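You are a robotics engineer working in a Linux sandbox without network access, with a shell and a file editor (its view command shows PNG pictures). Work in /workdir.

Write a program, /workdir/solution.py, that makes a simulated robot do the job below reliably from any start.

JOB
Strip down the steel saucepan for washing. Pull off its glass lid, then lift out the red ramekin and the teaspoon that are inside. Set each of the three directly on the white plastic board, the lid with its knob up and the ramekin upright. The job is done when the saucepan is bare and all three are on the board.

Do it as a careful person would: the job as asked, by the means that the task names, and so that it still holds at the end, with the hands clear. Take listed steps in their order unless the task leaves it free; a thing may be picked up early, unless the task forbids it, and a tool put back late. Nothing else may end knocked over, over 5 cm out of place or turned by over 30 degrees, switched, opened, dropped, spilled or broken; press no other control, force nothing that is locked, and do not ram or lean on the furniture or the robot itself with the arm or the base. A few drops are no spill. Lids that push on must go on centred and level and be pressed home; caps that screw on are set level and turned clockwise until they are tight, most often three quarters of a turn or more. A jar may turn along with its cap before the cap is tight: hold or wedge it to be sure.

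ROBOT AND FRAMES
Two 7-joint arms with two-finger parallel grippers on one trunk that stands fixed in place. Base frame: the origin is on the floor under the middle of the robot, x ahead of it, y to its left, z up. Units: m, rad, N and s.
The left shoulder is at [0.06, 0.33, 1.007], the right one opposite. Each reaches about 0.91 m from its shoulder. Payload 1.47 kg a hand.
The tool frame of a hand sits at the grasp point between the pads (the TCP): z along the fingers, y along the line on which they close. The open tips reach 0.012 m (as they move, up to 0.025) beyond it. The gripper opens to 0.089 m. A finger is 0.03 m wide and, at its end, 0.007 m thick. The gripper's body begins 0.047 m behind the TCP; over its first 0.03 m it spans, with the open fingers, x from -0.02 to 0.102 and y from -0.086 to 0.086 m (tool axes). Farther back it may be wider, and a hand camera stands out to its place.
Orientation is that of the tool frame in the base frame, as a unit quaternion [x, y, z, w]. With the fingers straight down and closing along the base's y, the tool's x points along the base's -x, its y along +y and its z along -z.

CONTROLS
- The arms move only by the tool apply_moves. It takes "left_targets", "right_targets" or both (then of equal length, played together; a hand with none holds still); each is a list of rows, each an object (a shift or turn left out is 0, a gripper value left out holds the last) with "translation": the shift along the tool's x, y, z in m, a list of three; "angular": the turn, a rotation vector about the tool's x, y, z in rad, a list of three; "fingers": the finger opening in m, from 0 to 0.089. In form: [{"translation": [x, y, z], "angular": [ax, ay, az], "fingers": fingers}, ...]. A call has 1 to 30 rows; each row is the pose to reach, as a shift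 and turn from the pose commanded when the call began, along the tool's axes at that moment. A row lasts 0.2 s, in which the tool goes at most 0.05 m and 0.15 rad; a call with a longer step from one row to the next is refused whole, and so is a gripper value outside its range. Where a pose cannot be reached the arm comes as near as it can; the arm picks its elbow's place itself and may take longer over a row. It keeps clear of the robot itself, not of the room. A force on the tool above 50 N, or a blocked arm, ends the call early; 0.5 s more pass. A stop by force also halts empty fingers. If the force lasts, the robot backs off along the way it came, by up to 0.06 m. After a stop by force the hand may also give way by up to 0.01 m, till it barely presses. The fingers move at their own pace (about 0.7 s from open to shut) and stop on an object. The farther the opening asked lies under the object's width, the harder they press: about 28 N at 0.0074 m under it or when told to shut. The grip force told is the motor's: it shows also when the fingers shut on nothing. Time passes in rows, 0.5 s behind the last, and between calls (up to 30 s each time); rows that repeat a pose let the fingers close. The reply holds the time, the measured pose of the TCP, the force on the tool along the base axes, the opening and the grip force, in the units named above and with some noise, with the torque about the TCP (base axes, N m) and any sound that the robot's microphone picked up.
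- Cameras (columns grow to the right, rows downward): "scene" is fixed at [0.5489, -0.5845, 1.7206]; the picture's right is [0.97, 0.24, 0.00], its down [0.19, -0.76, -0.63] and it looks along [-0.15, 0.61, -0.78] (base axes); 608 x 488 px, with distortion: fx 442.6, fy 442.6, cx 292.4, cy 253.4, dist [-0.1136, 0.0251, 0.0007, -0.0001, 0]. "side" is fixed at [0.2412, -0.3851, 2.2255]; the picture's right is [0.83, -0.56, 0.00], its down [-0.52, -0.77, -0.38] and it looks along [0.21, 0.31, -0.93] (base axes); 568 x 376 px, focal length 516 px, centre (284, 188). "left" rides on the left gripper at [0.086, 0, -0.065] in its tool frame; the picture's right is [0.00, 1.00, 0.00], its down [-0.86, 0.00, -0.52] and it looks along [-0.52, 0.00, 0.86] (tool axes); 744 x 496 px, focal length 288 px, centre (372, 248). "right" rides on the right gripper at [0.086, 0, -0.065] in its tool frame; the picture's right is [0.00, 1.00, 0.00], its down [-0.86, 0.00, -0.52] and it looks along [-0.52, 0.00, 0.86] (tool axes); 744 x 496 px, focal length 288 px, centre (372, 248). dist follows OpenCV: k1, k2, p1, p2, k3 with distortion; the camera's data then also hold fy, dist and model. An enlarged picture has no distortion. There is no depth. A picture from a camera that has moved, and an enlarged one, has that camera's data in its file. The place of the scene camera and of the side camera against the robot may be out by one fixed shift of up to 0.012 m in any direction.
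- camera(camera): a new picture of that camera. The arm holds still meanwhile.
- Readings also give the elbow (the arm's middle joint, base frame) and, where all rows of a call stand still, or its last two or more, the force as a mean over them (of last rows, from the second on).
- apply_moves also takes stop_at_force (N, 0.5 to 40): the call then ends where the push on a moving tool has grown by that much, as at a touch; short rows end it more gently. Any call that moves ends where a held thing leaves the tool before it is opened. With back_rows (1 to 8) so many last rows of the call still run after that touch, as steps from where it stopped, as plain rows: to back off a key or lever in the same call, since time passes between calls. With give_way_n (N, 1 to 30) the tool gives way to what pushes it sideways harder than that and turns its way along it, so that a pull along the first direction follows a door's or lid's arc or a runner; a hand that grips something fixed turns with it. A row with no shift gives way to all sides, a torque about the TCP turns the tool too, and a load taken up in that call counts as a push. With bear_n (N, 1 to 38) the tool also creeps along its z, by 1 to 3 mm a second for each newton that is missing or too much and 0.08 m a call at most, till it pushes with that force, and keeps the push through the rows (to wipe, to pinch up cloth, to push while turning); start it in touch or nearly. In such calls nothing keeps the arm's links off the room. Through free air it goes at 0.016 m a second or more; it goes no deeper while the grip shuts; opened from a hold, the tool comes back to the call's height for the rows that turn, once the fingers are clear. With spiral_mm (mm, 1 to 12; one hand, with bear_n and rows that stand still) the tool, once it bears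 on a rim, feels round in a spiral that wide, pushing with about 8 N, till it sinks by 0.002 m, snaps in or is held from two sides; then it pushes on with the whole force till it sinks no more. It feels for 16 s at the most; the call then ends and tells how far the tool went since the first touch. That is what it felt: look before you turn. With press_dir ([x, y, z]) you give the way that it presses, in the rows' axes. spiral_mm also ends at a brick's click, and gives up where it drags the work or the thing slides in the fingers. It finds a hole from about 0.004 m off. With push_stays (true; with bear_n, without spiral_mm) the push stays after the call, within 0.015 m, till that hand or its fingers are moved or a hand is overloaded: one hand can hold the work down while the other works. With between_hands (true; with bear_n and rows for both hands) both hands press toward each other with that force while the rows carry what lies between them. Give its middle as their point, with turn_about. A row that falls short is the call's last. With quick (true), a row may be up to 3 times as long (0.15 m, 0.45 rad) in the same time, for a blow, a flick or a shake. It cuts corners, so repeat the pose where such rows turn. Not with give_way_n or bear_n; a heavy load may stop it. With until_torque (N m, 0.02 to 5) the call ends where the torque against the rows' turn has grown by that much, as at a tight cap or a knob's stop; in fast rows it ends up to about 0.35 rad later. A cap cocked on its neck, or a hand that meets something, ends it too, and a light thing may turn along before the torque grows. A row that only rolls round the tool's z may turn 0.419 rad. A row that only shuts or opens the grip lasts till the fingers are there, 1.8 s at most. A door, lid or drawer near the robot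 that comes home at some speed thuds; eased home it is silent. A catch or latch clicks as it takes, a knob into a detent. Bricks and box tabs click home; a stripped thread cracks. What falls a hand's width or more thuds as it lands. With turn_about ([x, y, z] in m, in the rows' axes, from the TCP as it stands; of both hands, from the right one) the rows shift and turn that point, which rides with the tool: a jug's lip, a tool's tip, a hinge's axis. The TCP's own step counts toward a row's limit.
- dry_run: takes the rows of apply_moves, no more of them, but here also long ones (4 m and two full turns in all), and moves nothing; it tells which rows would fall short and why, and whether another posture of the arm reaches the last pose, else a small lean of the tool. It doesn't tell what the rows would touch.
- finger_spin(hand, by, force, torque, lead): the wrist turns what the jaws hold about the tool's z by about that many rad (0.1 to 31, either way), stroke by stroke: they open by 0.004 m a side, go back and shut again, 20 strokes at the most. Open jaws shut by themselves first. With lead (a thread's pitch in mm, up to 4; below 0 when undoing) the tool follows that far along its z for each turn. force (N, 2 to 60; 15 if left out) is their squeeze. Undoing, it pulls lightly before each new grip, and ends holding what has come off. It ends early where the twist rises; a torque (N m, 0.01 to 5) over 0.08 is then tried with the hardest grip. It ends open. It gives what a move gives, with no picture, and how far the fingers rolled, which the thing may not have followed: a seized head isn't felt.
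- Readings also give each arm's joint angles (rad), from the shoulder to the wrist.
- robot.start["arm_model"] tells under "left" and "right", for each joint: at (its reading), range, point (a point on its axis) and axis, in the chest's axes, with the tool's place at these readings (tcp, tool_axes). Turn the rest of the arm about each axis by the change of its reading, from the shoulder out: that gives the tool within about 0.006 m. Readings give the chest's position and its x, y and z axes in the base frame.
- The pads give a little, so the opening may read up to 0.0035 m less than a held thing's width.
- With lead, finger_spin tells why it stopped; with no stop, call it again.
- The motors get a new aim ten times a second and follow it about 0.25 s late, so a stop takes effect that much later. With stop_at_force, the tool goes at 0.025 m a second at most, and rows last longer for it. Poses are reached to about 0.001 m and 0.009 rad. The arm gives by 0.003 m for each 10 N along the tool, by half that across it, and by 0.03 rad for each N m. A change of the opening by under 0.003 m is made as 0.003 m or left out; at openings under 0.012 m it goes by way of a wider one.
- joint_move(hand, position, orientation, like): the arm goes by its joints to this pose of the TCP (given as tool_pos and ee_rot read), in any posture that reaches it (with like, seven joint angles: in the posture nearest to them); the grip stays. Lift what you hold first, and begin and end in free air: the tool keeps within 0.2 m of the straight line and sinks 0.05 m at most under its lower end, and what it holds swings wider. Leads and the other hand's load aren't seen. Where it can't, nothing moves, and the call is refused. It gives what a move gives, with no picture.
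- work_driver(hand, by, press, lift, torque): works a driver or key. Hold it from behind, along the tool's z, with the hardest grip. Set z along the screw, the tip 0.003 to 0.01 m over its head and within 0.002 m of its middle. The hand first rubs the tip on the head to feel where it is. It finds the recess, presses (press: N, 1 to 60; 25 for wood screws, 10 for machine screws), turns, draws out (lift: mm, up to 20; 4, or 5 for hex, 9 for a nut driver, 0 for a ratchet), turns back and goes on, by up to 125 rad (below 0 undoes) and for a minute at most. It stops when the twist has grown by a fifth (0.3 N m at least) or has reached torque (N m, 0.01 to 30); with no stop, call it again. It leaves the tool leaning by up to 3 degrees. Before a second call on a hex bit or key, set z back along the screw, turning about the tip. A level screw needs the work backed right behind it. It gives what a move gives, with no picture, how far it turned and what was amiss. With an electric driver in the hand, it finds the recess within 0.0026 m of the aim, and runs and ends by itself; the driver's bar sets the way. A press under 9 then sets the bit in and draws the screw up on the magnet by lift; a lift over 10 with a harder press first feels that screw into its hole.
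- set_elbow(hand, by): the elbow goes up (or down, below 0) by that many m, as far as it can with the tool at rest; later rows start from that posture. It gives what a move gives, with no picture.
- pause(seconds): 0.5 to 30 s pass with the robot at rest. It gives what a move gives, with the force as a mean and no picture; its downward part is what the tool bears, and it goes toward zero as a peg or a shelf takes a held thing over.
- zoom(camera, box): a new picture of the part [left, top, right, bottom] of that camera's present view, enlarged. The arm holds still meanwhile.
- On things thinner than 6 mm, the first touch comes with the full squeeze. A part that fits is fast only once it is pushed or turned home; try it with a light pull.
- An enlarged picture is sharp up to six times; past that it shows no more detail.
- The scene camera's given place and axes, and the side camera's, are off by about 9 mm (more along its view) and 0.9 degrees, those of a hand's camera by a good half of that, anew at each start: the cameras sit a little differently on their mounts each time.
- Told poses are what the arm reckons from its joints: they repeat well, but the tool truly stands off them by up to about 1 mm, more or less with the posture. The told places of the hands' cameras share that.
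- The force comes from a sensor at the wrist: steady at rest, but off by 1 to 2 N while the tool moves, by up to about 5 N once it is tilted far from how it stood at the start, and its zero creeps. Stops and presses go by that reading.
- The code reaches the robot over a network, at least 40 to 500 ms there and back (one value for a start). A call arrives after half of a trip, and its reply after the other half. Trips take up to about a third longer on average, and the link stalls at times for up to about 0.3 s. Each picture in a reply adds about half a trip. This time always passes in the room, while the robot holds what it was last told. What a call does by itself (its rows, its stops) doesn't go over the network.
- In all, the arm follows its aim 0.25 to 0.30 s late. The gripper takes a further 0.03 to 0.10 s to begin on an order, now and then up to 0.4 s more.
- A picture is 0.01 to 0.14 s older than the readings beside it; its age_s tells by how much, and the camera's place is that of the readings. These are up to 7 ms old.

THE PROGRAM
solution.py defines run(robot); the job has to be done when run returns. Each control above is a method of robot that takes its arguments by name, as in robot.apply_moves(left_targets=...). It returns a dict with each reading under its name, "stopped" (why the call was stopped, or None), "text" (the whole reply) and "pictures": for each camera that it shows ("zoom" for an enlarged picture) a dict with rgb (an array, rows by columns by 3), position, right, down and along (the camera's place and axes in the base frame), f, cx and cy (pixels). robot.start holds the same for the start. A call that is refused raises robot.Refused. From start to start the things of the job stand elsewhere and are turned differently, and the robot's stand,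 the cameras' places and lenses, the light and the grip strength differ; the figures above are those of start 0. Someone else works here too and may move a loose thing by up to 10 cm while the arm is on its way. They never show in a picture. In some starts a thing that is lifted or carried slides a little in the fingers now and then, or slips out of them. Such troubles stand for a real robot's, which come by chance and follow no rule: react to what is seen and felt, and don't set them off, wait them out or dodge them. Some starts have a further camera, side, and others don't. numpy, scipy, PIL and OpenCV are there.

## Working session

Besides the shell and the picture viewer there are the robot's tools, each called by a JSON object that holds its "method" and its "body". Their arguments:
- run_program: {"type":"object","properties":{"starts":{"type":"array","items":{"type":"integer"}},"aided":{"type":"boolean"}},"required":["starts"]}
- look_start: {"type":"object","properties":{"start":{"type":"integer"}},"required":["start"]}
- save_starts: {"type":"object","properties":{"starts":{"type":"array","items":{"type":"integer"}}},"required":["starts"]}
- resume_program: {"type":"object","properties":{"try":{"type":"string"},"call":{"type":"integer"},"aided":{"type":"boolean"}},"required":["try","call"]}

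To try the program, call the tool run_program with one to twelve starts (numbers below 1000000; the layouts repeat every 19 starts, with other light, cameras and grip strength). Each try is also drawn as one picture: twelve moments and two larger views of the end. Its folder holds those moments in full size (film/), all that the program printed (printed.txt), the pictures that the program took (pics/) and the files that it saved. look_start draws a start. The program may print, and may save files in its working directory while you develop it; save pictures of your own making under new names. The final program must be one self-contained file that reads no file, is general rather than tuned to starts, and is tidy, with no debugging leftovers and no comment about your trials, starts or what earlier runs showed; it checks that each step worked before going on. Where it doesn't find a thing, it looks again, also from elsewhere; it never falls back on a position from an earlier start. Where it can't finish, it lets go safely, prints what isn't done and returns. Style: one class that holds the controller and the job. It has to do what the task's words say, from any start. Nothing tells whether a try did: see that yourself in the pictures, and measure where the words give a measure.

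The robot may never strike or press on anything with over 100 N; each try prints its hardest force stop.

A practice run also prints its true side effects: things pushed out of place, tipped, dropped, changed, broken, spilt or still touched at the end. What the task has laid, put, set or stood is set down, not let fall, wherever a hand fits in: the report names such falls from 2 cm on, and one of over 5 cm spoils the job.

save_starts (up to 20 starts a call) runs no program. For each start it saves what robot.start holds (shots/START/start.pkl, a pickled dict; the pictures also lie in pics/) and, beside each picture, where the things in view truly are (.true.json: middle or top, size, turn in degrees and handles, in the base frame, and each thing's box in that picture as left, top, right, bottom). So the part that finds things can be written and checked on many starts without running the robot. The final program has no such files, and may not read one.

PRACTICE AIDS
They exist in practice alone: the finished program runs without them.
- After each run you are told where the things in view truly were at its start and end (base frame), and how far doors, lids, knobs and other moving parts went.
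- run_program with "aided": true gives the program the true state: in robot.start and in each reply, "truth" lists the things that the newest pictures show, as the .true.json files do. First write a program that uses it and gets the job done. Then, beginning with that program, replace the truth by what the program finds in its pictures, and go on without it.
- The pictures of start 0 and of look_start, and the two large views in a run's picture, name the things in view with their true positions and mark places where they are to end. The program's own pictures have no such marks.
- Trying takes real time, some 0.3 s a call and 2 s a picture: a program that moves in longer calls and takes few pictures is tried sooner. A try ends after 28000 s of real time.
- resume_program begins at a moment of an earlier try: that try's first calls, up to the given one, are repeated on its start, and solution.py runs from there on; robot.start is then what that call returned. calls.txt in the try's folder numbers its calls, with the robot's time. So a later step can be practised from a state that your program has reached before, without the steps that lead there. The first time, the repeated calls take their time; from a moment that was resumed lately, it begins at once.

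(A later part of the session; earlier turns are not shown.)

```bash
cd /workdir; sed -n 330,900p dev/main.py
```

```text
    @staticmethod
    def bearing(arm, point):
        return np.arctan2(point[..., 1] - SHOULDERS[arm][1], point[..., 0] - SHOULDERS[arm][0])

    @staticmethod
    def nearest_arm(pose):
        return min(SHOULDERS, key=lambda arm: np.linalg.norm(pose[:2] - SHOULDERS[arm][:2]))

    # ---- Finding things

    def locate(self, name):
        """Looks for a thing from one place after another and returns the view from above that confirms it."""
        for spot in self.lookouts(name):
            for aside in (0.0, 0.04, -0.04):
                view = self.look(spot + [0.0, aside], self.models[name].look_height)
                if name in ORDER and np.linalg.norm(spot - self.hints["pan"]) < 0.2:
                    self.detect(view, "pan", self.hints["pan"], 0.12)
                if self.detect(view, name, spot, 0.16):
                    if np.linalg.norm(self.hints[name] - spot) < 0.06:
                        return view
                    spot = self.hints[name]
        raise RuntimeError(f"the {name} is nowhere to be seen")

    def lookouts(self, name):
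        """Where to look: its last place, what the fixed cameras suggest, then all over the counter."""
        if name in self.hints:
            yield self.hints[name]
        for camera in ("scene", "side"):
            if name in ("pan", "board", "lid") and camera in self.robot.start["pictures"]:
                view = self.view_of(self.robot.camera(camera=camera)["pictures"][camera])
                yield self.search(view, self.models[name], (0.6, 0.0), (0.3, 0.6))[1][:2]
        yield from (self.hints[other] for other in ("pan", "board") if other in self.hints)
        yield from (np.array([x, y]) for x in (0.45, 0.7) for y in (0.0, 0.3, -0.3))

    def detect(self, view, name, centre, radius):
        """Searches a view for a thing round a centre and notes its pose; False if it is not seen."""
        if name == "spoon":
            view = self.uncluttered(view)
        score, pose = self.search(view, self.models[name], centre, radius)
        if name == "spoon" and not self.in_pan(pose):
            score -= CLUTTER_DOUBT
        return score >= self.models[name].least_score and self.follow(view, name, pose)

    def follow(self, view, name, pose=None):
        """Refines a thing's pose in a view that may show only a part of it; False if it is no longer there."""
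        model, pose = self.models[name], self.poses[name] if pose is None else pose
        if name == "spoon":
            pose = np.r_[pose[:2], self.surface_under(pose), pose[3:]]
        pose, match = self.fit(view, model, pose, model.slack)
        if name == "lid" and match < model.least_match:
            pose, match = self.fit_swung(view, model, pose, pose[:3] + 0.03 * UP)
        if np.hypot(*pose[3:5]) < 0.07:
            pose[3:5] = 0
        if match >= model.least_match:
            self.poses[name], self.hints[name] = pose, pose[:2]
        return match >= model.least_match

    def uncluttered(self, view):
        """The view without the saucepan's wall and handle or the things on the board, whose edges mimic a spoon."""
        pan = self.poses["pan"]
        masked, floor = (SimpleNamespace(**{**vars(view), "clear": view.clear.copy()}) for _ in range(2))
        self.hide(masked, self.shell("pan", pan, slice(1)))
        self.hide(masked, self.placed(np.array([(x, y, 0.09) for x in (0.09, 0.255) for y in (-0.012, 0.012)]), pan))
        self.hide(floor, self.placed(self.oval(0.074, 0.074, 0.005, 32).points, pan))
        masked.clear |= view.clear - floor.clear
        for name in self.done - {"spoon"}:
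            self.hide(masked, self.shell(name, self.poses[name]))
        return masked

    def surface_under(self, pose):
        return PAN_FLOOR if self.in_pan(pose) else BOARD_TOP if self.on_board(pose) else COUNTER

    def in_pan(self, pose):
        return np.linalg.norm(pose[:2] - self.poses["pan"][:2]) < PAN_INSIDE - 0.02

    def on_board(self, pose):
        return bool((np.abs(self.local(pose[:3], self.poses["board"])[:2]) < BOARD_HALF).all())

    def measure_hold(self, view, name):
        """Sees how a round thing now hangs in the fingers."""
        if not self.models[name].lengthwise:
            pose, match = self.fit_swung(view, self.models[name], self.held_pose(), self.tool()[0])
            if match >= 0.6:
                self.held = self.grasp_now(name, pose)

    def board_has_moved(self, view):
        """Whether such of the board's edges as show past the things on it and in the hand are no longer in their place."""
        for name in self.done:
            self.hide(view, self.shell(name, self.poses[name]))
        if self.held.name != "lid":
            self.hide(view, self.shell(self.held.name, self.held_pose()))
        model, board = self.models["board"], self.poses["board"]
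        if self.visible(view, self.project(view, self.placed(model.edges[0].points, board[None]))).mean() < 0.25:
            return False
        pose, match = self.fit(view, model, board, model.slack)
        return match < 0.4 or np.abs((pose - board) * [1, 1, 0, 0, 0, 0.15]).max() > 0.008

    def note_litter(self, view):
        """Notes where something coloured or black, other than the three things, lies on the board."""
        for name in self.done:
            self.hide(view, self.shell(name, self.poses[name]))
        x, y = np.meshgrid(np.arange(-0.18, 0.181, 0.01), np.arange(-0.12, 0.121, 0.01))
        points = self.placed(np.dstack([x, y, np.full_like(x, BOARD_TOP - COUNTER)]), self.poses["board"])
        pixels = self.project(view, points)
        colour = self.sample(cv2.GaussianBlur(view.rgb, (0, 0), 2.5), pixels)
        seen = self.visible(view, pixels) & ((np.abs(x) < 0.135) | (np.abs(y) > 0.05))
        ratio = (colour + 10) / (np.median(colour[seen], axis=0) + 10)
        self.litter = points[seen & ((ratio.min(2) < 0.55 * ratio.max(2)) | (ratio.max(2) < 0.25))]

    # ---- Pictures

    def snap(self):
        """A view through the working hand's camera, with the gripper masked out."""
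        picture = self.robot.camera(camera=self.arm)["pictures"][self.arm]
        view, opening = self.view_of(picture), self.opening()
        if opening > OPEN - 0.002 and self.mounts[self.arm].match < 0.9:
            self.calibrate(view)
        tcp, axes = self.tool()
        view.position, view.axes = tcp + axes @ self.mounts[self.arm].place, self.mounts[self.arm].axes @ axes.T
        tip = 0.012 + 0.013 * np.sqrt(max(0.0, 1 - (opening / OPEN) ** 2))
        pad = [(x, opening / 2 + y, tip - z) for x in (-0.016, 0.016) for y in (0, 0.008) for z in (0, 0.045)]
        link = [(x, opening / 2 + y, tip - z) for x in (-0.011, 0.011)
                for y, z in ((0, 0.008), (0.013, 0.008), (0, 0.07), (0.02, 0.04), (0.055, 0.065))]
        palm = [(x, y, z) for x in (-0.03, 0.03) for y in (0, 0.052) for z in (-0.045, -0.065)]
        for part in (pad, link, palm):
            for side in (-1, 1):
                self.hide(view, tcp + (np.array(part) * [1, side, 1]) @ axes.T)
        return view

    def calibrate(self, view):
        """Finds how the camera sits on its mount from where the open fingers show in its picture."""
        view.position, view.axes = CAMERA_PLACE, CAMERA_AXES
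        edge = self.lines(np.vstack([OPEN_FINGER_EDGES[:, ::-1] * [1, -1, 1], OPEN_FINGER_EDGES]), 0.001, signed=True)
        across = 3 * self.directions(view, edge.points[::3], edge.tangents[::3])[1]
        steps = np.arange(-0.018, 0.0181, 0.0012)
        shifts = np.stack(np.meshgrid(steps, steps, steps), -1).reshape(-1, 3)
        pixels = self.project(view, edge.points[::3] + shifts[:, None])
        image = cv2.GaussianBlur(np.log(np.minimum(view.grey, 150) + 20), (0, 0), 1.5)
        contrast = self.sample(image, pixels + across) - self.sample(image, pixels - across)
        pose = np.r_[shifts[contrast.clip(-0.7, 0.7).mean(1).argmax()], 0, 0, 0]
        pose, match = self.fit(view, SimpleNamespace(edges=[edge], channel="grey"), pose, [0.01] * 3 + [0.004] * 3)
        if match > max(0.5, self.mounts[self.arm].match):
            turn = self.turn_of(pose)
            self.mounts[self.arm] = SimpleNamespace(place=(CAMERA_PLACE - pose[:3]) @ turn, axes=CAMERA_AXES @ turn, match=match)

    @staticmethod
    def view_of(picture):
        rgb, focal = picture["rgb"].astype(np.float32), np.array([picture["f"], picture.get("fy", picture["f"])])
        centre = np.array([picture["cx"], picture["cy"]]) - 0.5
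        if picture.get("dist") is not None:
            lens = np.array([[focal[0], 0, centre[0]], [0, focal[1], centre[1]], [0, 0, 1]])
            rgb = cv2.undistort(rgb, lens, np.array(picture["dist"], float))
        return SimpleNamespace(
            rgb=rgb, grey=rgb.mean(2), red=255 * (rgb[..., 0] - rgb[..., 1]) / (rgb[..., 0] + rgb[..., 1] + 40),
            position=np.array(picture["position"]), axes=np.array([picture[key] for key in ("right", "down", "along")]),
            focal=focal, centre=centre, clear=np.ones(rgb.shape[:2], np.uint8))

    def search(self, view, model, centre, radius):
        """Best score and pose of a level outline round a centre, at any of the heights at which it may lie."""
        size = int(max(np.linalg.norm(edge.points[:, :2], axis=1).max() for edge in model.edges) / model.cell) + 2
        spans = np.ceil(np.broadcast_to(radius, 2) / model.cell).astype(int) + size
        x, y = np.meshgrid(*[middle + model.cell * np.arange(-span, span + 1) for middle, span in zip(centre, spans)])
        blur = max(0.7, 0.4 * model.cell * view.focal[0] / np.linalg.norm(view.position - [*centre, COUNTER]))
        image = cv2.GaussianBlur(getattr(view, model.channel), (0, 0), blur)
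        scores = np.ones((len(model.bases), len(model.turns), len(x) - 2 * size, len(x[0]) - 2 * size), np.float32)
        for base, score in zip(model.bases, scores):
            for edge in model.edges:
                pixels = self.project(view, np.dstack([x, y, np.full_like(x, base + edge.points[:, 2].mean())]))
                score *= self.agreement(self.sample(image, pixels), self.visible(view, pixels), edge, model, size).clip(0)
        base, turn, row, column = np.unravel_index(scores.argmax(), scores.shape)
        return (scores.max() ** (1 / len(model.edges)),
                np.array([x[0, column + size], y[row + size, 0], model.bases[base], 0, 0, model.turns[turn]]))

    def agreement(self, plan, visible, edge, model, size):
        """For each turn and place, how well the edges of a picture as seen from above run along a part of an outline."""
        field, responses = self.edge_field(plan / model.contrast, visible, edge.power), []
        for turn in model.turns[:1] if edge.round else model.turns:
            normals = ((edge.tangents[:, 1] - 1j * edge.tangents[:, 0]) * np.exp(1j * turn)) ** edge.power
            cells = np.round(self.placed(edge.points, np.array([0, 0, 0, 0, 0, turn])) / model.cell).astype(int) + size
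            stamp = np.zeros((2 * size + 1, 2 * size + 1, 2), np.float32)
            np.add.at(stamp, (cells[:, 1], cells[:, 0]), np.c_[normals.real, normals.imag] / len(cells))
            responses.append(cv2.matchTemplate(field, stamp, cv2.TM_CCORR))
        return np.array(responses)

    @staticmethod
    def edge_field(image, visible, power):
        """Which way the edges of a picture face; with power 2, opposite ways count as the same."""
        gy, gx = np.gradient(cv2.GaussianBlur(image, (0, 0), 0.7))
        field = ((gx + 1j * gy) / np.sqrt(gx * gx + gy * gy + 1) * visible) ** power
        return np.dstack([field.real, field.imag]).astype(np.float32)

    def fit_swung(self, view, model, pose, pivot):
        """As fit, for a thing that may have swung a long way about a pivot."""
        def poses(changes):
            swing = Rotation.from_rotvec(changes[..., 3:])
            return np.concatenate([pivot + changes[..., :3] + swing.apply(pose[:3] - pivot),
                                   (swing * Rotation.from_euler("xyz", pose[3:])).as_euler("xyz")], -1)

        def cost(changes, spread):
            total, tries = 0, poses(changes)
            for edge, field in zip(model.edges, fields):
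                across = self.directions(view, self.placed(edge.points, pose), edge.tangents @ self.turn_of(pose).T)[1]
                normals = (across[:, 0] + 1j * across[:, 1]) ** edge.power
                found = self.sample(cv2.GaussianBlur(field, (0, 0), 1500 * spread),
                                    self.project(view, self.placed(edge.points, tries)), cv2.BORDER_CONSTANT)
                total = total - (found[..., 0] * normals.real + found[..., 1] * normals.imag).sum(1)
            return total

        fields = [self.edge_field(getattr(view, model.channel) / model.contrast, view.clear, edge.power) for edge in model.edges]
        change = self.minimise(cost, self.random.normal(size=(4000, 6)) * [0.006, 0.006, 0.006, 0.24, 0.24, 0],
                               (0.004, 0.003, 0.002, 0.002, 0.001, 0.001, 0.0005, 0.0005), [1, 1, 1, 20, 20, 0])
        return self.fit(view, model, poses(change), [0.01, 0.01, 0.01, 0.2, 0.2, 0])

    def fit(self, view, model, pose, slack):
        """Slides an outline onto the picture's edges; slack is the spread allowed to each value of the pose.

        Returns the pose and, of the worst part of the outline that is in view, the share that lies on an edge.
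        """
        outline = self.joined(model.edges)
        points, tangents = outline.points, outline.tangents
        parts = np.concatenate([np.full(len(edge.points), index) for index, edge in enumerate(model.edges)])
        signed = np.array([edge.power == 1 for edge in model.edges])[parts]
        image = cv2.GaussianBlur(getattr(view, model.channel), (0, 0), 0.8)
        first, slack = pose, np.array(slack, float)
        for reach in (5, 3, 2, 2):
            pixels = self.project(view, self.placed(points, pose))
            along, across = self.directions(view, self.placed(points, pose), tangents @ self.turn_of(pose).T)
            steps = np.arange(-reach, reach + 0.01, 0.25)
            probes = pixels[:, None] + steps[:, None] * across[:, None]
            slope = sum(self.sample(image, probes + (k * along + 0.75 * across)[:, None])
                        - self.sample(image, probes + (k * along - 0.75 * across)[:, None]) for k in (-1.5, 0, 1.5)) / 4.5
            slope = np.where(signed[:, None], slope, np.abs(slope))
            peak = (slope * np.exp(-0.5 * (steps / (1.5 * reach)) ** 2)).argmax(1)
            offset, strength = steps[peak], slope[np.arange(len(peak)), peak].clip(0)
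            seen = self.visible(view, probes).all(1)
            trust = seen * strength ** 2 / (strength ** 2 + 9)
            jacobian = np.stack([((self.project(view, self.placed(points, pose + 1e-3 * change)) - pixels) * across).sum(1) * 1e3
                                 for change in np.diag(slack)], 1)
            drift, step = (pose - first) / np.maximum(slack, 1e-9), np.zeros(6)
            for width in (reach, reach / 2, max(1.0, reach / 4), max(0.8, reach / 6)):
                weighted = jacobian.T * trust / (1 + ((offset - jacobian @ step) / width) ** 2) ** 2
                step = np.linalg.solve(weighted @ jacobian + np.eye(6), weighted @ offset - drift)
            pose = pose + step * slack
        good = trust * (np.abs(offset - jacobian @ step) < 1.3)
        shares = [good[part].sum() / seen[part].sum() for part in (parts == index for index in range(len(model.edges)))
                  if seen[part].mean() > 0.2]
        return pose, min(shares, default=0.0)

    def directions(self, view, points, tangents):
        """Unit vectors in the picture along an outline and out of it."""
        along = self.project(view, points + 1e-4 * tangents) - self.project(view, points)
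        along /= np.linalg.norm(along, axis=1)[:, None] + 1e-9
        return along, along[:, ::-1] * [-1, 1]

    def hide(self, view, points):
        hull = cv2.convexHull(self.project(view, points).clip(-5000, 5000).astype(np.int32))
        cv2.fillConvexPoly(view.clear, hull, 0)
        cv2.polylines(view.clear, [hull], True, 0, 9)

    def visible(self, view, pixels):
        return self.sample(view.clear, pixels, cv2.BORDER_CONSTANT) > 0

    @staticmethod
    def project(view, points):
        local = (points - view.position) @ view.axes.T
        return local[..., :2] / np.maximum(local[..., 2:], 1e-3) * view.focal + view.centre

    @staticmethod
    def sample(image, pixels, border=cv2.BORDER_REPLICATE):
        return cv2.remap(image, pixels.clip(-1e4, 1e4).astype(np.float32), None, cv2.INTER_LINEAR, borderMode=border)

    # ---- Moving

    def look(self, spot, height):
        """Aims the hand's camera at a spot of the counter from as nearly above it as the arm allows."""
        heading = self.bearing(self.arm, spot)
        for back in np.arange(0.03, 0.7, 0.02):
            if self.held is None:
                axes = self.axes_of(np.array([heading, CAMERA_TILT + 0.6 * np.arctan2(back - 0.03, height), 0]))
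            else:
                axes = self.axes_of(np.array([heading, *self.attitude_of(self.tool()[1])[1:]]))
            tcp = np.r_[spot - back * np.array([np.cos(heading), np.sin(heading)]), COUNTER + height] - axes @ CAMERA_PLACE
            if self.reach(self.arm, tcp, axes) > 0.02:
                break
        if self.held is None:
            self.travel(self.arm, tcp, axes)
            if self.opening() < OPEN - 0.002:
                self.grip(OPEN)
        else:
            self.move(tcp, axes, step=0.025)
        return self.snap()

    def park(self, arm):
        side = np.sign(SHOULDERS[arm][1])
        self.travel(arm, SHOULDERS[arm] + [0.27, 0.25 * side, 0.24], self.axes_of(np.array([0.0, CAMERA_TILT, 0.0])))

    def travel(self, arm, tcp, axes):
        """Takes an empty hand through free air, ending with the elbow up and the wrist unwound."""
        side = np.sign(SHOULDERS[arm][1])
        posture = [-side * self.bearing(arm, tcp), 0.0, 0.0, 1.9, 0.0, 1.0, side * self.wrist_turn(arm, tcp, axes)]
        try:
            self.state = self.robot.joint_move(hand=arm, position=tcp.tolist(), like=[float(angle) for angle in posture],
                                               orientation=Rotation.from_matrix(axes).as_quat().tolist())
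        except self.robot.Refused:
            self.move(tcp, axes, arm=arm)

    def withdraw(self):
        """Takes the empty hand straight up out of its work, then up and back to travelling height."""
        tcp = self.tool()[0]
        if tcp[2] < TRAVEL_HEIGHT - 0.03:
            self.move([*tcp[:2], max(HOVER_HEIGHT, tcp[2] + 0.03)], step=0.02)
            self.move([*(tcp + 0.08 * (SHOULDERS[self.arm] - tcp))[:2], TRAVEL_HEIGHT])

    def lower(self, tcp, axes=None, step=0.005):
        """Goes toward a point until the hand touches something, and returns where it came to rest."""
        for _ in range(3):
            before = self.tool()[0]
            self.move(tcp, axes, step=step, stop_at_force=3.5)
            if not self.state["stopped"] or np.linalg.norm(self.tool()[0] - before) < 0.004 or self.opening() < EMPTY:
                break
        return self.tool()[0]

    def move(self, tcp, axes=None, fingers=None, step=0.04, arm=None, **options):
        """Moves the tool along a straight line, never turning the wrist through its stop; True once it is there."""
        arm, tcp = arm or self.arm, np.array(tcp, float)
        start, start_axes = self.tool(arm)
        axes = start_axes if axes is None else axes
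        attitude = self.attitude_of(start_axes)
        change = self.attitude_of(axes) - attitude
        change[0] = (self.wrist_turn(arm, tcp, axes) + self.bearing(arm, tcp)
                     - self.wrist_turn(arm, start, start_axes) - self.bearing(arm, start))
        count = int(max(np.linalg.norm(tcp - start) / step, np.linalg.norm(change) / 0.1)) + 1
        shares = np.arange(1, count + 1) / count
        for chunk in np.split(shares, range(30, count, 30)):
            here, frame = self.tool(arm)
            rows = [{"translation": ((start + share * (tcp - start) - here) @ frame).tolist(),
                     "angular": Rotation.from_matrix(frame.T @ self.axes_of(attitude + share * change)).as_rotvec().tolist(),
                     **({} if fingers is None else {"fingers": fingers})} for share in chunk]
            self.state = self.robot.apply_moves(**{f"{arm}_targets": rows}, **options)
            here, frame = self.tool(arm)
            if self.state["stopped"] or np.linalg.norm(start + chunk[-1] * (tcp - start) - here) > 0.012:
                return False
        return Rotation.from_matrix(frame.T @ axes).magnitude() < 0.06

    def grip(self, opening):
        self.state = self.robot.apply_moves(**{f"{self.arm}_targets": [{"fingers": opening}] * 3})

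    def opening(self):
        return self.state[f"{self.arm}_grip_width"]

    def tool(self, arm=None):
        arm = arm or self.arm
        return np.array(self.state[f"{arm}_tool_pos"]), Rotation.from_quat(self.state[f"{arm}_ee_rot"]).as_matrix()

    # ---- Geometry

    def tool_at(self, pose, grasp):
        """The tool's place and axes for a grasp, which is given in the frame of a thing at this pose."""
        turn = self.turn_of(pose)
        return pose[..., :3] + (turn @ grasp.tcp[..., None])[..., 0], turn @ grasp.axes

    def grasp_now(self, name, pose):
        tcp, axes = self.tool()
        return SimpleNamespace(name=name, tcp=self.local(tcp, pose), axes=self.turn_of(pose).T @ axes)

    def held_pose(self):
        tcp, axes = self.tool()
        turn = axes @ self.held.axes.T
        return np.r_[tcp - turn @ self.held.tcp, Rotation.from_matrix(turn).as_euler("xyz")]

    def discs(self, name, pose):
        """The upright discs [x, y, top, radius] that cover a thing at one pose or at many."""
        discs = self.models[name].discs
        tops = self.placed(discs[:, :3], pose)
        return np.concatenate([tops, np.broadcast_to(discs[:, 3:], tops.shape[:-1] + (1,))], -1)

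    def shell(self, name, pose, which=slice(None)):
        """Points whose hull holds the thing, or some of its discs."""
        return self.placed(np.vstack([self.oval(radius, radius, z, 16, x).points
                                      for x, _, top, radius in self.models[name].discs[which] for z in (0, top)]), pose)

    @staticmethod
    def gaps(discs, others):
        offsets = discs[..., :, None, :] - others[..., None, :, :]
        return np.hypot(offsets[..., 0], offsets[..., 1]) - discs[..., :, None, 3] - others[..., None, :, 3]

    def placed(self, points, pose):
        turned = points @ np.swapaxes(self.turn_of(pose), -1, -2)
        return turned + (pose[:3] if pose.ndim == 1 else pose[:, None, :3])

    def local(self, points, pose):
        return (points - pose[:3]) @ self.turn_of(pose)

    @staticmethod
    def turn_of(pose):
        return Rotation.from_euler("xyz", pose[..., 3:]).as_matrix()

    @staticmethod
    def axes_of(attitude):
        return Rotation.from_euler("ZYX", attitude * [1, -1, 1]).as_matrix() * [1, -1, -1]

    @staticmethod
    def attitude_of(axes):
        return Rotation.from_matrix(axes * [1, -1, -1]).as_euler("ZYX") * [1, -1, 1]

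    # ---- Models of the things

    def describe_things(self):
        """Outline, search settings, covering discs and way of grasping of each thing, in its own frame.

        A grasp is [lean, roll, shift]; the shift runs along a lengthwise thing, or out to the wall of a round one.
        """
        sides = [[(-0.175, 0.13), (0.175, 0.13)], [(0.19, 0.115), (0.19, -0.115)],
                 [(0.175, -0.13), (-0.175, -0.13)], [(-0.19, -0.115), (-0.19, 0.115)]]
        rim = [self.oval(radius, radius, 0.012, 60) for radius in (0.0784, 0.0822, 0.089)]
        tip = [(0.064, 0.0043, 0.006), (0.068, 0.002, 0.006), (0.068, -0.002, 0.006), (0.064, -0.0043, 0.006)]
        stem = [self.lines([[(-0.02, 0.0022 * side, 0.008), (0.064, 0.0043 * side, 0.008)] for side in (-1, 1)], 0.003),
                self.lines(list(zip(tip, tip[1:])), 0.0008)]
        return {
            "board": SimpleNamespace(
                edges=[self.lines([[(*a, 0.011), (*b, 0.011)] for a, b in sides], 0.008, signed=True)], channel="grey",
                cell=0.004, turns=np.radians(np.arange(0, 180, 3)), bases=[COUNTER], slack=[0.02, 0.02, 0, 0, 0, 0.1],
                contrast=3, least_score=0.5, least_match=0.5, look_height=0.37),
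            "pan": SimpleNamespace(
                edges=[self.oval(0.0885, 0.0885, 0.092, 90), self.oval(0.0835, 0.0835, 0.087, 90), self.oval(0.082, 0.082, 0.006, 90),
                       self.lines([[(0.11, 0.009 * side, 0.09), (0.21, 0.012 * side, 0.09)] for side in (-1, 1)], 0.005)],
                channel="grey", cell=0.003, turns=np.radians(np.arange(0, 360, 4)), bases=[COUNTER],
                slack=[0.01, 0.01, 0, 0, 0, 0.1], contrast=3, least_score=0.4, least_match=0.1, look_height=0.35,
                discs=np.array([(0, 0, PAN_TOP - COUNTER, PAN_OUTSIDE)] + [(x, 0, 0.097, 0.016) for x in np.arange(0.1, 0.25, 0.02)])),
            "lid": SimpleNamespace(
                edges=[self.joined(rim), self.oval(0.0203, 0.0203, 0.055, 40, signed=True)], channel="grey",
                cell=0.002, turns=np.zeros(1), bases=[LID_SEAT, COUNTER + 0.045, BOARD_TOP], slack=[0.01, 0.01, 0.01, 0.05, 0.05, 0],
                contrast=10, least_score=0.35, least_match=0.5, look_height=0.35, discs=np.array([(0, 0, 0.035, 0.09), (0, 0, 0.059, 0.022)]),
                lengthwise=False, grasp=np.array([0.66, 0, 0]), grasp_spread=np.array([0.04, 0, 0]), grasp_height=0.054,
                grasp_depth=0.011, opening=0.07, widths=(0.02, 0.05), last_look=0.035, touch_down=False),
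            "ramekin": SimpleNamespace(
                edges=[self.oval(0.0425, 0.0425, 0.046, 72, signed=True)], channel="red",
                cell=0.0012, turns=np.zeros(1), bases=[PAN_FLOOR], slack=[0.01, 0.01, 0.01, 0.03, 0.03, 0],
                contrast=3, least_score=0.55, least_match=0.6, look_height=0.32, discs=np.array([(0, 0, 0.046, 0.045)]),
                lengthwise=False, grasp=np.array([0.31, 0, 0.04]), grasp_spread=np.array([0.06, 0.15, 0]), grasp_height=0.028,
                grasp_depth=FINGERTIP, opening=0.02, widths=(0.003, 0.016), last_look=0.035, touch_down=False),
            "spoon": SimpleNamespace(
                edges=[self.joined(stem), self.oval(0.0235, 0.014, 0.009, 48, x=-0.048)], channel="grey",
                cell=0.0015, turns=np.radians(np.arange(0, 360, 4)), bases=[PAN_FLOOR], slack=[0.01, 0.01, 0, 0, 0, 0.1],
                contrast=3, least_score=0.43, least_match=0.17, look_height=0.32,
                discs=np.array([(-0.047, 0, 0.015, 0.022), (-0.01, 0, 0.012, 0.01), (0.025, 0, 0.012, 0.01), (0.062, 0, 0.012, 0.008)]),
                lengthwise=True, grasp=np.array([0.27, 0, 0.004]), grasp_spread=np.array([0.2, 0.4, 0.012]), grasp_height=0.008,
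                grasp_depth=FINGERTIP, opening=0.022, widths=(0.004, 0.015), last_look=0.025, touch_down=True)}

    @staticmethod
    def lines(ends, spacing, signed=False):
        """Points along straight edges. A signed edge is one whose sides differ in a known way."""
        points, tangents = [], []
        for a, b in np.array(ends, float):
            count = max(2, round(np.linalg.norm(b - a) / spacing))
            points += list(a + (b - a) * (np.arange(count)[:, None] + 0.5) / count)
            tangents += [(b - a) / np.linalg.norm(b - a)] * count
        return SimpleNamespace(points=np.array(points), tangents=np.array(tangents), power=2 - signed, round=False)

    @staticmethod
    def oval(rx, ry, z, count, x=0.0, signed=False):
        angles = np.linspace(0, 2 * np.pi, count, endpoint=False)
        tangents = np.c_[-rx * np.sin(angles), ry * np.cos(angles), np.zeros(count)]
        return SimpleNamespace(points=np.c_[x + rx * np.cos(angles), ry * np.sin(angles), np.full(count, z)],
                               tangents=tangents / np.linalg.norm(tangents, axis=1)[:, None], power=2 - signed, round=rx == ry and x == 0)

    @staticmethod
    def joined(edges):
        return SimpleNamespace(points=np.vstack([edge.points for edge in edges]), tangents=np.vstack([edge.tangents for edge in edges]),
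                               power=edges[0].power, round=edges[0].round)


def run(robot):
    SaucepanJob(robot).run()
```

```bash
cd /workdir; ls runs | tail -20; ls runs/023_start12; cat runs/023_start12/printed.txt | tail -20; head -120 runs/023_start12/log.txt | cut -c1-200; cat dev/drop.py
```

```text
021_start55
021_start56
021_start57
021_start58
021_start59
021_start60
021_start61
022_start0
022_start1
022_start2
022_start3
022_start4
022_start5
022_start6
022_start7
023_start0
023_start10
023_start12
023_start8
023_start9
01_look_pan.pkl
02_look_board.pkl
03_look_lid.pkl
04_approach_lid.pkl
05_approach_lid_late.pkl
06_set_down_lid.pkl
07_set_down_lid_late.pkl
08_look_board.pkl
09_look_ramekin.pkl
10_approach_ramekin.pkl
11_approach_ramekin_late.pkl
12_look_board.pkl
13_look_ramekin.pkl
14_look_ramekin.pkl
15_look_ramekin.pkl
16_look_ramekin.pkl
17_look_ramekin.pkl
18_look_ramekin.pkl
19_look_ramekin.pkl
20_look_ramekin.pkl
21_look_ramekin.pkl
22_look_ramekin.pkl
23_look_ramekin.pkl
24_look_ramekin.pkl
25_look_ramekin.pkl
26_look_ramekin.pkl
27_look_ramekin.pkl
28_look_ramekin.pkl
29_look_ramekin.pkl
30_look_ramekin.pkl
31_look_ramekin.pkl
32_look_ramekin.pkl
33_look_ramekin.pkl
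34_approach_ramekin.pkl
35_look_board.pkl
36_look_ramekin.pkl
37_approach_ramekin.pkl
38_look_board.pkl
39_look_ramekin.pkl
40_approach_ramekin.pkl
41_look_board.pkl
42_look_ramekin.pkl
43_approach_ramekin.pkl
44_look_board.pkl
45_look_ramekin.pkl
46_approach_ramekin.pkl
47_look_board.pkl
48_look_ramekin.pkl
49_approach_ramekin.pkl
50_look_board.pkl
51_look_ramekin.pkl
52_approach_ramekin.pkl
53_look_board.pkl
54_look_ramekin.pkl
55_approach_ramekin.pkl
56_look_board.pkl
57_look_ramekin.pkl
58_approach_ramekin.pkl
59_look_board.pkl
60_look_ramekin.pkl
61_approach_ramekin.pkl
62_look_board.pkl
63_look_ramekin.pkl
64_approach_ramekin.pkl
65_look_board.pkl
66_look_ramekin.pkl
67_approach_ramekin.pkl
68_look_board.pkl
69_look_ramekin.pkl
70_approach_ramekin.pkl
71_look_board.pkl
72_look_ramekin.pkl
73_approach_ramekin.pkl
74_look_board.pkl
75_look_ramekin.pkl
calls.txt
film
film.png
log.txt
pics
printed.txt
solution.py
Not done, not seen on the board: ramekin, spoon.
t 357.1 ['DROP ramekin 0.2 w 0.000', 'arm switch', 'pick failed ramekin', 'pick failed ramekin', 'pick failed ramekin', 'pick failed ramekin', 'pick failed ramekin', 'pick failed ramekin', 'pick failed ramekin', 'pick failed ramekin', 'pick failed ramekin', 'pick failed ramekin', 'pick failed ramekin', 'pick failed ramekin', 'pick failed ramekin', 'pick failed ramekin']
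   3.0 #1    joint r 0 [0.3295, -0.5802, 1.2467] F [-0.3, 0.1, 0.1] w 0.0889 q [-1.0, -0.5, -0.0, 1.9, 0.5, 1.5, -1.0]  
   8.7 #3    joint l 0 [0.4499, 0.2612, 1.1493] F [-0.1, 0.0, 0.3] w 0.0889 q [0.2, -0.7, -0.0, 2.3, -0.0, 1.0, 0.0]  
   8.7 #4 snap 1 look_pan cal 0.85
   8.7 #4 follow pan True match 0.35 [0.5105 0.2522 0.9    0.     0.     4.7109] err [-2  2  0]
   8.7 #4 detect pan True score 0.69 [0.507 0.255 0.9  ]
  13.9 #6    joint l 0 [0.3964, -0.215, 1.1699] F [0.0, -0.2, 0.3] w 0.0889 q [0.9, 0.2, 0.1, 1.5, -0.0, 1.0, 0.0]  
  13.9 #7 snap 2 look_board cal 0.85
  13.9 #7 follow board True match 0.91 [ 0.4315 -0.2575  0.9     0.      0.      1.5316] err [-1  4  0]
  13.9 #7 detect board True score 0.92 [ 0.432 -0.26   0.9  ]
  17.8 #8    joint l 0 [0.4408, 0.2643, 1.1499] F [0.1, 0.2, 0.0] w 0.0889 q [0.2, -0.7, 0.0, 2.3, 0.0, 1.0, -0.0]  
  17.8 #9 snap 3 look_lid cal 0.85
  17.8 #9 follow pan True match 0.32 [0.511  0.2523 0.9    0.     0.     4.7053] err [-1  2  0]
  17.8 #9 detect pan True score 0.64 [0.5075 0.2552 0.9   ]
  17.8 #9 follow lid True match 0.72 [0.511  0.25   0.9853 0.     0.     0.    ] err [-1  0 -1]
  17.8 #9 detect lid True score 0.54 [0.5105 0.2502 0.986 ]
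  17.8 #9 grasp lid left [-10.  38.  -0.] [-0.0067  0.0011  0.0627] reach 0.226 clear 0.036
  17.8 #9 spot lid left reach 0.082 [ 0.4437 -0.3016  0.9115  0.      0.     -0.7911] on board [-0.0436 -0.014 ] 0.4s
  17.8 #9 grasp lid left [-6. 38.  0.] [-0.0067  0.0007  0.0627] reach 0.220 clear 0.035
  21.5 #10    apply l 2 [0.5048, 0.2513, 1.109] F [0.2, 0.1, 0.1] w 0.0889 q [0.1, -0.6, 0.1, 2.4, -0.0, 0.6, 0.1]  
  21.5 #11 snap 4 approach_lid cal 0.99
  21.5 #11 follow lid True match 0.84 [0.5117 0.2496 0.9855 0.     0.     0.    ] err [ 0  0 -1]
  21.5 #11 detect lid True score 0.62 [0.511 0.25  0.986]
  24.8 #12    apply l 1 [0.5053, 0.2501, 1.108] F [0.3, -0.1, 0.1] w 0.07 q [0.1, -0.6, 0.1, 2.4, -0.0, 0.6, 0.1]  
  26.3 #13    apply l 3 [0.5053, 0.2501, 1.108] F [0.3, 0.1, 0.1] w 0.07 q [0.1, -0.6, 0.1, 2.4, -0.0, 0.6, 0.1]  
  28.2 #14    apply l 5 [0.5047, 0.2502, 1.0833] F [0.3, 0.5, 0.5] w 0.07 q [0.1, -0.5, 0.1, 2.5, -0.0, 0.5, 0.1]  
  28.2 #15 snap 5 approach_lid_late cal 0.99
  28.2 #15 follow lid True match 0.84 [0.5119 0.2495 0.9851 0.     0.     0.    ] err [ 0 -1 -1]
  31.4 #16    apply l 8 [0.505, 0.2501, 1.048] F [-0.2, -0.1, -0.1] w 0.07 q [0.1, -0.5, 0.1, 2.6, -0.0, 0.4, 0.1]  
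  33.4 #17    apply l 3 [0.5051, 0.25, 1.048] F [0.1, 0.2, 0.6] w 0.0409 q [0.1, -0.5, 0.1, 2.6, -0.0, 0.4, 0.1]  
  34.8 #18    apply l 2 [0.5051, 0.2502, 1.0817] F [0.3, 0.1, -2.8] w 0.0409 q [0.1, -0.5, 0.1, 2.5, -0.0, 0.5, 0.1]  
  34.8 #18 spot lid left reach 0.093 [ 0.4108 -0.3004  0.9115  0.      0.     -1.227 ] on board [-0.0437  0.019 ] 0.4s
  40.7 #19    apply l 23 [0.4113, -0.2939, 1.084] F [-0.2, -0.2, -2.7] w 0.0409 q [0.7, 0.4, 0.4, 1.5, 0.1, 0.6, -0.3]  
  40.7 #20 snap 6 set_down_lid cal 0.99
  40.7 #20 hold lid match 0.89 shift [ 0. -1.  0.] tilt 0.4 true 0 [-1. -0.]
  40.7 #20 board moved False match 0.73
  45.8 #21    apply l 15 [0.4089, -0.2936, 1.0082] F [0.1, -0.4, -2.7] w 0.0409 q [0.7, 0.5, 0.4, 1.6, 0.1, 0.5, -0.4]  
  45.8 #22 snap 7 set_down_lid_late cal 0.99
  45.8 #22 hold lid match 0.88 shift [ 0.  0. -0.] tilt 0.1 true 0 [-1. -1.]
  48.1 #23    apply l 1 [0.4086, -0.2926, 1.0094] F [-0.3, -0.1, -2.5] w 0.0409 q [0.7, 0.5, 0.4, 1.6, 0.1, 0.5, -0.4]  
  53.2 #24    apply l 28 [0.4089, -0.2931, 0.9731] F [0.2, 0.0, -1.8] w 0.0409 q [0.7, 0.5, 0.4, 1.7, 0.0, 0.4, -0.4] row 21 (left hand): the force on the tool changed 
  54.7 #25    apply l 10 [0.4089, -0.2934, 0.973] F [0.1, -0.4, -1.7] w 0.0409 q [0.7, 0.5, 0.4, 1.7, 0.0, 0.4, -0.4] row 3 (left hand): the force on the tool changed  
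  54.7 #25 set_down lid True [ 0.4108 -0.3006  0.9103  0.004   0.0015 -1.2246]
  56.6 #26    apply l 3 [0.409, -0.2932, 0.9727] F [0.1, -0.1, 0.1] w 0.0735 q [0.7, 0.5, 0.4, 1.7, 0.0, 0.4, -0.4]  
  58.5 #27    apply l 5 [0.4095, -0.2924, 1.0608] F [0.1, -0.3, 0.3] w 0.0735 q [0.7, 0.4, 0.4, 1.5, 0.1, 0.6, -0.4]  
  60.2 #28    apply l 3 [0.3815, -0.2434, 1.1284] F [0.1, -0.4, 0.6] w 0.0735 q [0.6, 0.2, 0.5, 1.6, 0.2, 0.7, -0.4]  
  61.8 #29    joint l 0 [0.3939, -0.1983, 1.169] F [0.2, 0.0, -0.3] w 0.0735 q [1.0, 0.1, 0.0, 1.5, -0.0, 1.0, 0.0]  
  63.6 #30    apply l 3 [0.394, -0.1982, 1.1696] F [0.1, -0.4, 0.0] w 0.0889 q [1.0, 0.1, 0.0, 1.5, -0.0, 1.0, 0.0]  
  63.6 #31 snap 8 look_board cal 0.99
  63.6 #31 follow board True match 0.83 [ 0.4314 -0.2578  0.9     0.      0.      1.5306] err [-1  3  0]
  63.6 #31 detect board True score 0.94 [ 0.4315 -0.2575  0.9   ]
  63.6 #31 follow lid True match 0.67 [ 0.4114 -0.2986  0.9099  0.      0.      0.    ] err [-1  1 -1]
  63.6 #31 detect lid True score 0.63 [ 0.4128 -0.2984  0.9115]
  67.4 #32    joint l 0 [0.442, 0.2638, 1.1203] F [0.2, -0.2, 0.0] w 0.0889 q [0.2, -0.7, 0.0, 2.4, 0.0, 0.9, -0.0]  
  67.4 #33 snap 9 look_ramekin cal 0.99
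  67.4 #33 follow pan True match 0.80 [0.5114 0.2498 0.9    0.     0.     4.703 ] err [-1  0  0]
  67.4 #33 detect pan True score 0.75 [0.514  0.2463 0.9   ]
  67.4 #33 follow ramekin True match 0.97 [0.5373 0.2503 0.9056 0.     0.     0.    ] err [0 0 1]
  67.4 #33 detect ramekin True score 0.97 [0.5369 0.2498 0.905 ]
  67.4 #33 grasp ramekin left [-67.  17.  -6.] [-0.037  -0.0085  0.0508] reach 0.130 clear 0.011
  67.4 #33 spot ramekin left reach 0.146 [ 0.3696 -0.1508  0.9115  0.      0.      0.1396] on board [0.1044 0.0661] 0.3s
  67.4 #33 grasp ramekin left [-72.  17.  -4.] [-0.0385 -0.005   0.0509] reach 0.119 clear 0.009
  72.8 #34    apply l 12 [0.4979, 0.2458, 1.06] F [-0.1, -0.1, 0.2] w 0.0889 q [0.6, -0.2, -0.5, 2.0, 0.2, 1.3, -1.2]  
  72.8 #35 snap 10 approach_ramekin cal 0.99
  72.8 #35 follow ramekin True match 0.97 [0.539  0.2494 0.9068 0.     0.     0.    ] err [ 2 -1  2]
  72.8 #35 detect ramekin True score 0.97 [0.5385 0.2503 0.905 ]
  75.2 #36    apply l 1 [0.5003, 0.2444, 1.0597] F [-0.3, -0.2, 0.0] w 0.0203 q [0.6, -0.2, -0.5, 2.0, 0.2, 1.3, -1.3]  
  76.7 #37    apply l 3 [0.5003, 0.2444, 1.0597] F [0.0, -0.2, 0.0] w 0.0203 q [0.6, -0.2, -0.5, 2.0, 0.2, 1.3, -1.3]  
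  80.6 #38    apply l 14 [0.5008, 0.2443, 0.9923] F [-0.1, -0.1, 0.0] w 0.0203 q [0.6, -0.1, -0.5, 2.1, 0.3, 1.1, -1.3]  
  80.6 #39 snap 11 approach_ramekin_late cal 0.99
  80.6 #39 follow ramekin True match 0.98 [0.538  0.2486 0.9058 0.     0.     0.    ] err [ 1 -1  1]
  83.8 #40    apply l 8 [0.4993, 0.2442, 0.9569] F [-0.2, -0.3, 0.2] w 0.0203 q [0.5, -0.1, -0.5, 2.2, 0.3, 1.0, -1.4]  
  85.5 #41    apply l 3 [0.5006, 0.2447, 0.9601] F [0.0, 0.4, 3.5] w 0.0088 q [0.5, -0.1, -0.5, 2.2, 0.3, 1.0, -1.4]  
  87.7 #42    apply l 6 [0.501, 0.2448, 1.0699] F [0.3, -0.2, -2.2] w 0.0084 q [0.5, -0.2, -0.4, 1.9, 0.2, 1.3, -1.2]  
  87.7 #42 spot ramekin left reach 0.143 [ 0.3704 -0.1514  0.9115  0.      0.      0.2921] on board [0.1038 0.0653] 0.3s
  89.7 #43    apply l 4 [0.4681, 0.1631, 1.0715] F [0.0, 0.2, -2.0] w 0.0084 q [0.6, -0.2, -0.3, 2.0, 0.2, 1.2, -1.0]  
  91.4 #44    apply l 3 [0.468, 0.1624, 1.0714] F [0.2, -0.4, 0.2] w 0.0206 q [0.6, -0.2, -0.3, 2.0, 0.2, 1.2, -1.0]  
  93.2 #45    apply l 3 [0.4679, 0.1624, 1.0713] F [-0.2, -0.2, 0.5] w 0.0 q [0.6, -0.2, -0.3, 2.0, 0.2, 1.2, -1.0]  
  93.2 #45 EVENT DROP ramekin 0.2 w 0.000
  94.8 #46    apply l 3 [0.4679, 0.1624, 1.0713] F [0.2, 0.0, 0.3] w 0.0 q [0.6, -0.2, -0.3, 2.0, 0.2, 1.2, -1.0]  
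  96.2 #47    apply l 2 [0.4677, 0.1627, 1.1005] F [-0.3, -0.3, 0.0] w 0.0 q [0.6, -0.2, -0.3, 1.9, 0.2, 1.3, -1.0]  
  97.6 #48    apply l 2 [0.4354, 0.1756, 1.1285] F [0.1, -0.5, -0.2] w 0.0 q [0.6, -0.3, -0.3, 2.0, 0.2, 1.4, -1.0]  
 100.5 #49    joint l 0 [0.3944, -0.1982, 1.1702] F [0.0, -0.1, 0.1] w 0.0 q [0.9, 0.1, 0.1, 1.5, -0.0, 1.0, 0.0]  
 103.4 #50    apply l 3 [0.3943, -0.1982, 1.1701] F [0.2, 0.2, 0.2] w 0.0889 q [0.9, 0.1, 0.1, 1.5, -0.0, 1.0, 0.0]  
 103.4 #51 snap 12 look_board cal 0.99
 103.4 #51 follow board True match 0.85 [ 0.431  -0.2585  0.9     0.      0.      1.5303] err [-1  2  0]
 103.4 #51 detect board True score 0.94 [ 0.4274 -0.2618  0.9   ]
 103.4 #51 follow lid True match 0.69 [ 0.4112 -0.299   0.9101  0.      0.      0.    ] err [-1  1 -1]
 103.4 #51 detect lid True score 0.65 [ 0.4114 -0.2986  0.9115]
 106.3 #52    joint l 0 [0.4384, 0.1905, 1.1199] F [0.0, 0.1, 0.1] w 0.0889 q [0.4, -0.7, -0.0, 2.4, 0.0, 0.9, -0.0]  
 106.3 #53 snap 13 look_ramekin cal 0.99
 106.3 #53 follow pan True match 0.64 [0.5132 0.2496 0.9    0.     0.     4.7008] err [1 0 0]
 106.3 #53 detect pan True score 0.41 [0.5174 0.2528 0.9   ]
 106.3 #53 detect ramekin False score 0.29 [0.4623 0.2596 0.905 ]
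 108.6 #54    joint l 0 [0.4361, 0.225, 1.12] F [0.2, -0.4, 0.1] w 0.0889 q [0.3, -0.7, 0.0, 2.4, 0.0, 0.9, -0.0]  
 108.6 #55 snap 14 look_ramekin cal 0.99
 108.6 #55 follow pan True match 0.33 [0.5116 0.2495 0.9    0.     0.     4.691 ] err [0 0 0]
 108.6 #55 detect pan True score 0.44 [0.5132 0.2466 0.9   ]
 108.6 #55 detect ramekin False score 0.27 [0.4623 0.2428 0.905 ]
 111.6 #56    joint l 0 [0.4402, 0.1555, 1.1202] F [0.3, 0.1, 0.1] w 0.0889 q [0.4, -0.6, 0.0, 2.4, 0.0, 0.9, -0.0]  
 111.6 #57 snap 15 look_ramekin cal 0.99
 111.6 #57 follow pan True match 0.17 [0.5032 0.2133 0.9    0.     0.     4.7534] err [ -9 -37   0]
 111.6 #57 detect pan True score 0.41 [0.5026 0.2135 0.9   ]
 111.6 #57 detect ramekin False score 0.27 [0.5703 0.058  0.905 ]
 114.7 #58    joint l 0 [0.436, 0.2309, 1.12] F [0.3, 0.1, 0.0] w 0.0889 q [0.2, -0.7, 0.0, 2.4, 0.0, 0.9, -0.0]  
 114.7 #59 snap 16 look_ramekin cal 0.99
 114.7 #59 follow pan True match 0.37 [0.5122 0.2503 0.9    0.     0.     4.6901] err [0 0 0]
 114.7 #59 detect pan True score 0.42 [0.5122 0.2463 0.9   ]
 114.7 #59 detect ramekin False score 0.27 [0.5704 0.0729 0.905 ]
 116.9 #60    joint l 0 [0.4341, 0.2648, 1.1197] F [0.3, 0.1, 0.0] w 0.0889 q [0.2, -0.8, 0.0, 2.4, 0.0, 0.9, -0.0]  
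 116.9 #61 snap 17 look_ramekin cal 0.99
 116.9 #61 follow pan True match 0.20 [0.5115 0.2494 0.9    0.     0.     1.4998] err [-1 -1  0]
 116.9 #61 detect pan True score 0.45 [0.5122 0.2473 0.9   ]
 116.9 #61 detect ramekin False score 0.28 [0.4648 0.2313 0.905 ]
 119.4 #62    joint l 0 [0.4373, 0.1965, 1.1201] F [0.1, 0.0, 0.3] w 0.0889 q [0.3, -0.7, 0.0, 2.4, -0.0, 0.9, 0.0]  
 119.4 #63 snap 18 look_ramekin cal 0.99
 119.4 #63 follow pan True match 0.66 [0.5121 0.2504 0.9    0.     0.     4.7019] err [0 0 0]
 119.4 #63 detect pan True score 0.42 [0.5145 0.2464 0.9   ]
 119.4 #63 detect ramekin False score 0.33 [0.5692 0.0681 0.905 ]
 123.2 #64    joint l 0 [0.3944, -0.1978, 1.1209] F [0.1, -0.1, 0.0] w 0.0889 q [0.9, 0.1, 0.1, 1.7, -0.0, 0.8, 0.0]  
 123.2 #65 snap 19 look_ramekin cal 0.99

PLAN = {(0.487, -0.167): ('lid', 0.0), (0.488, -0.161): ('lid', 0.0), (0.486, -0.166): ('lid', 0.0), (0.452, -0.179): ('lid', 0.12), (0.464, -0.247): ('ramekin', 0.0), (0.487, -0.183): ('ramekin', 0.55),
        (0.42, -0.331): ('spoon', 0.0), (0.442, -0.241): ('spoon', 0.3), (0.437, -0.283): ('spoon', 0.6), (0.485, -0.177): ('spoon', 0.9),
        (0.551, -0.162): ('lid', 0.6), (0.499, -0.137): ('ramekin', 0.95), (0.435, -0.177): ('lid', 0.3), (0.432, -0.261): ('ramekin', 0.2)}
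class Drop(Dev):
    dropped = False
    def set_down(s, name, spot, wary):
        b = s.poses['board'][:2]; key = min(PLAN, key=lambda k: np.linalg.norm(b - k)); what, share = PLAN[key]
        if what == name and not s.dropped:
            s.dropped = True
            tcp, axes = s.tool_at(spot, s.held); tcp = tcp + UP * (CARRY_HEIGHT - BOARD_TOP); here = s.tool()[0]
            if share: s.move(here + share * (tcp - here), step=0.025)
            s.grip(s.opening() + 0.012); s.grip(0.0); s.robot.event('DROP %s %s w %.3f' % (name, share, s.opening()))
            return False
        return super().set_down(name, spot, wary)
def run(robot):
    p = Proxy(robot)
    try: Drop(p).run()
    except Exception: print(traceback.format_exc()[-700:])
    print('t', p.t, p.events)
```

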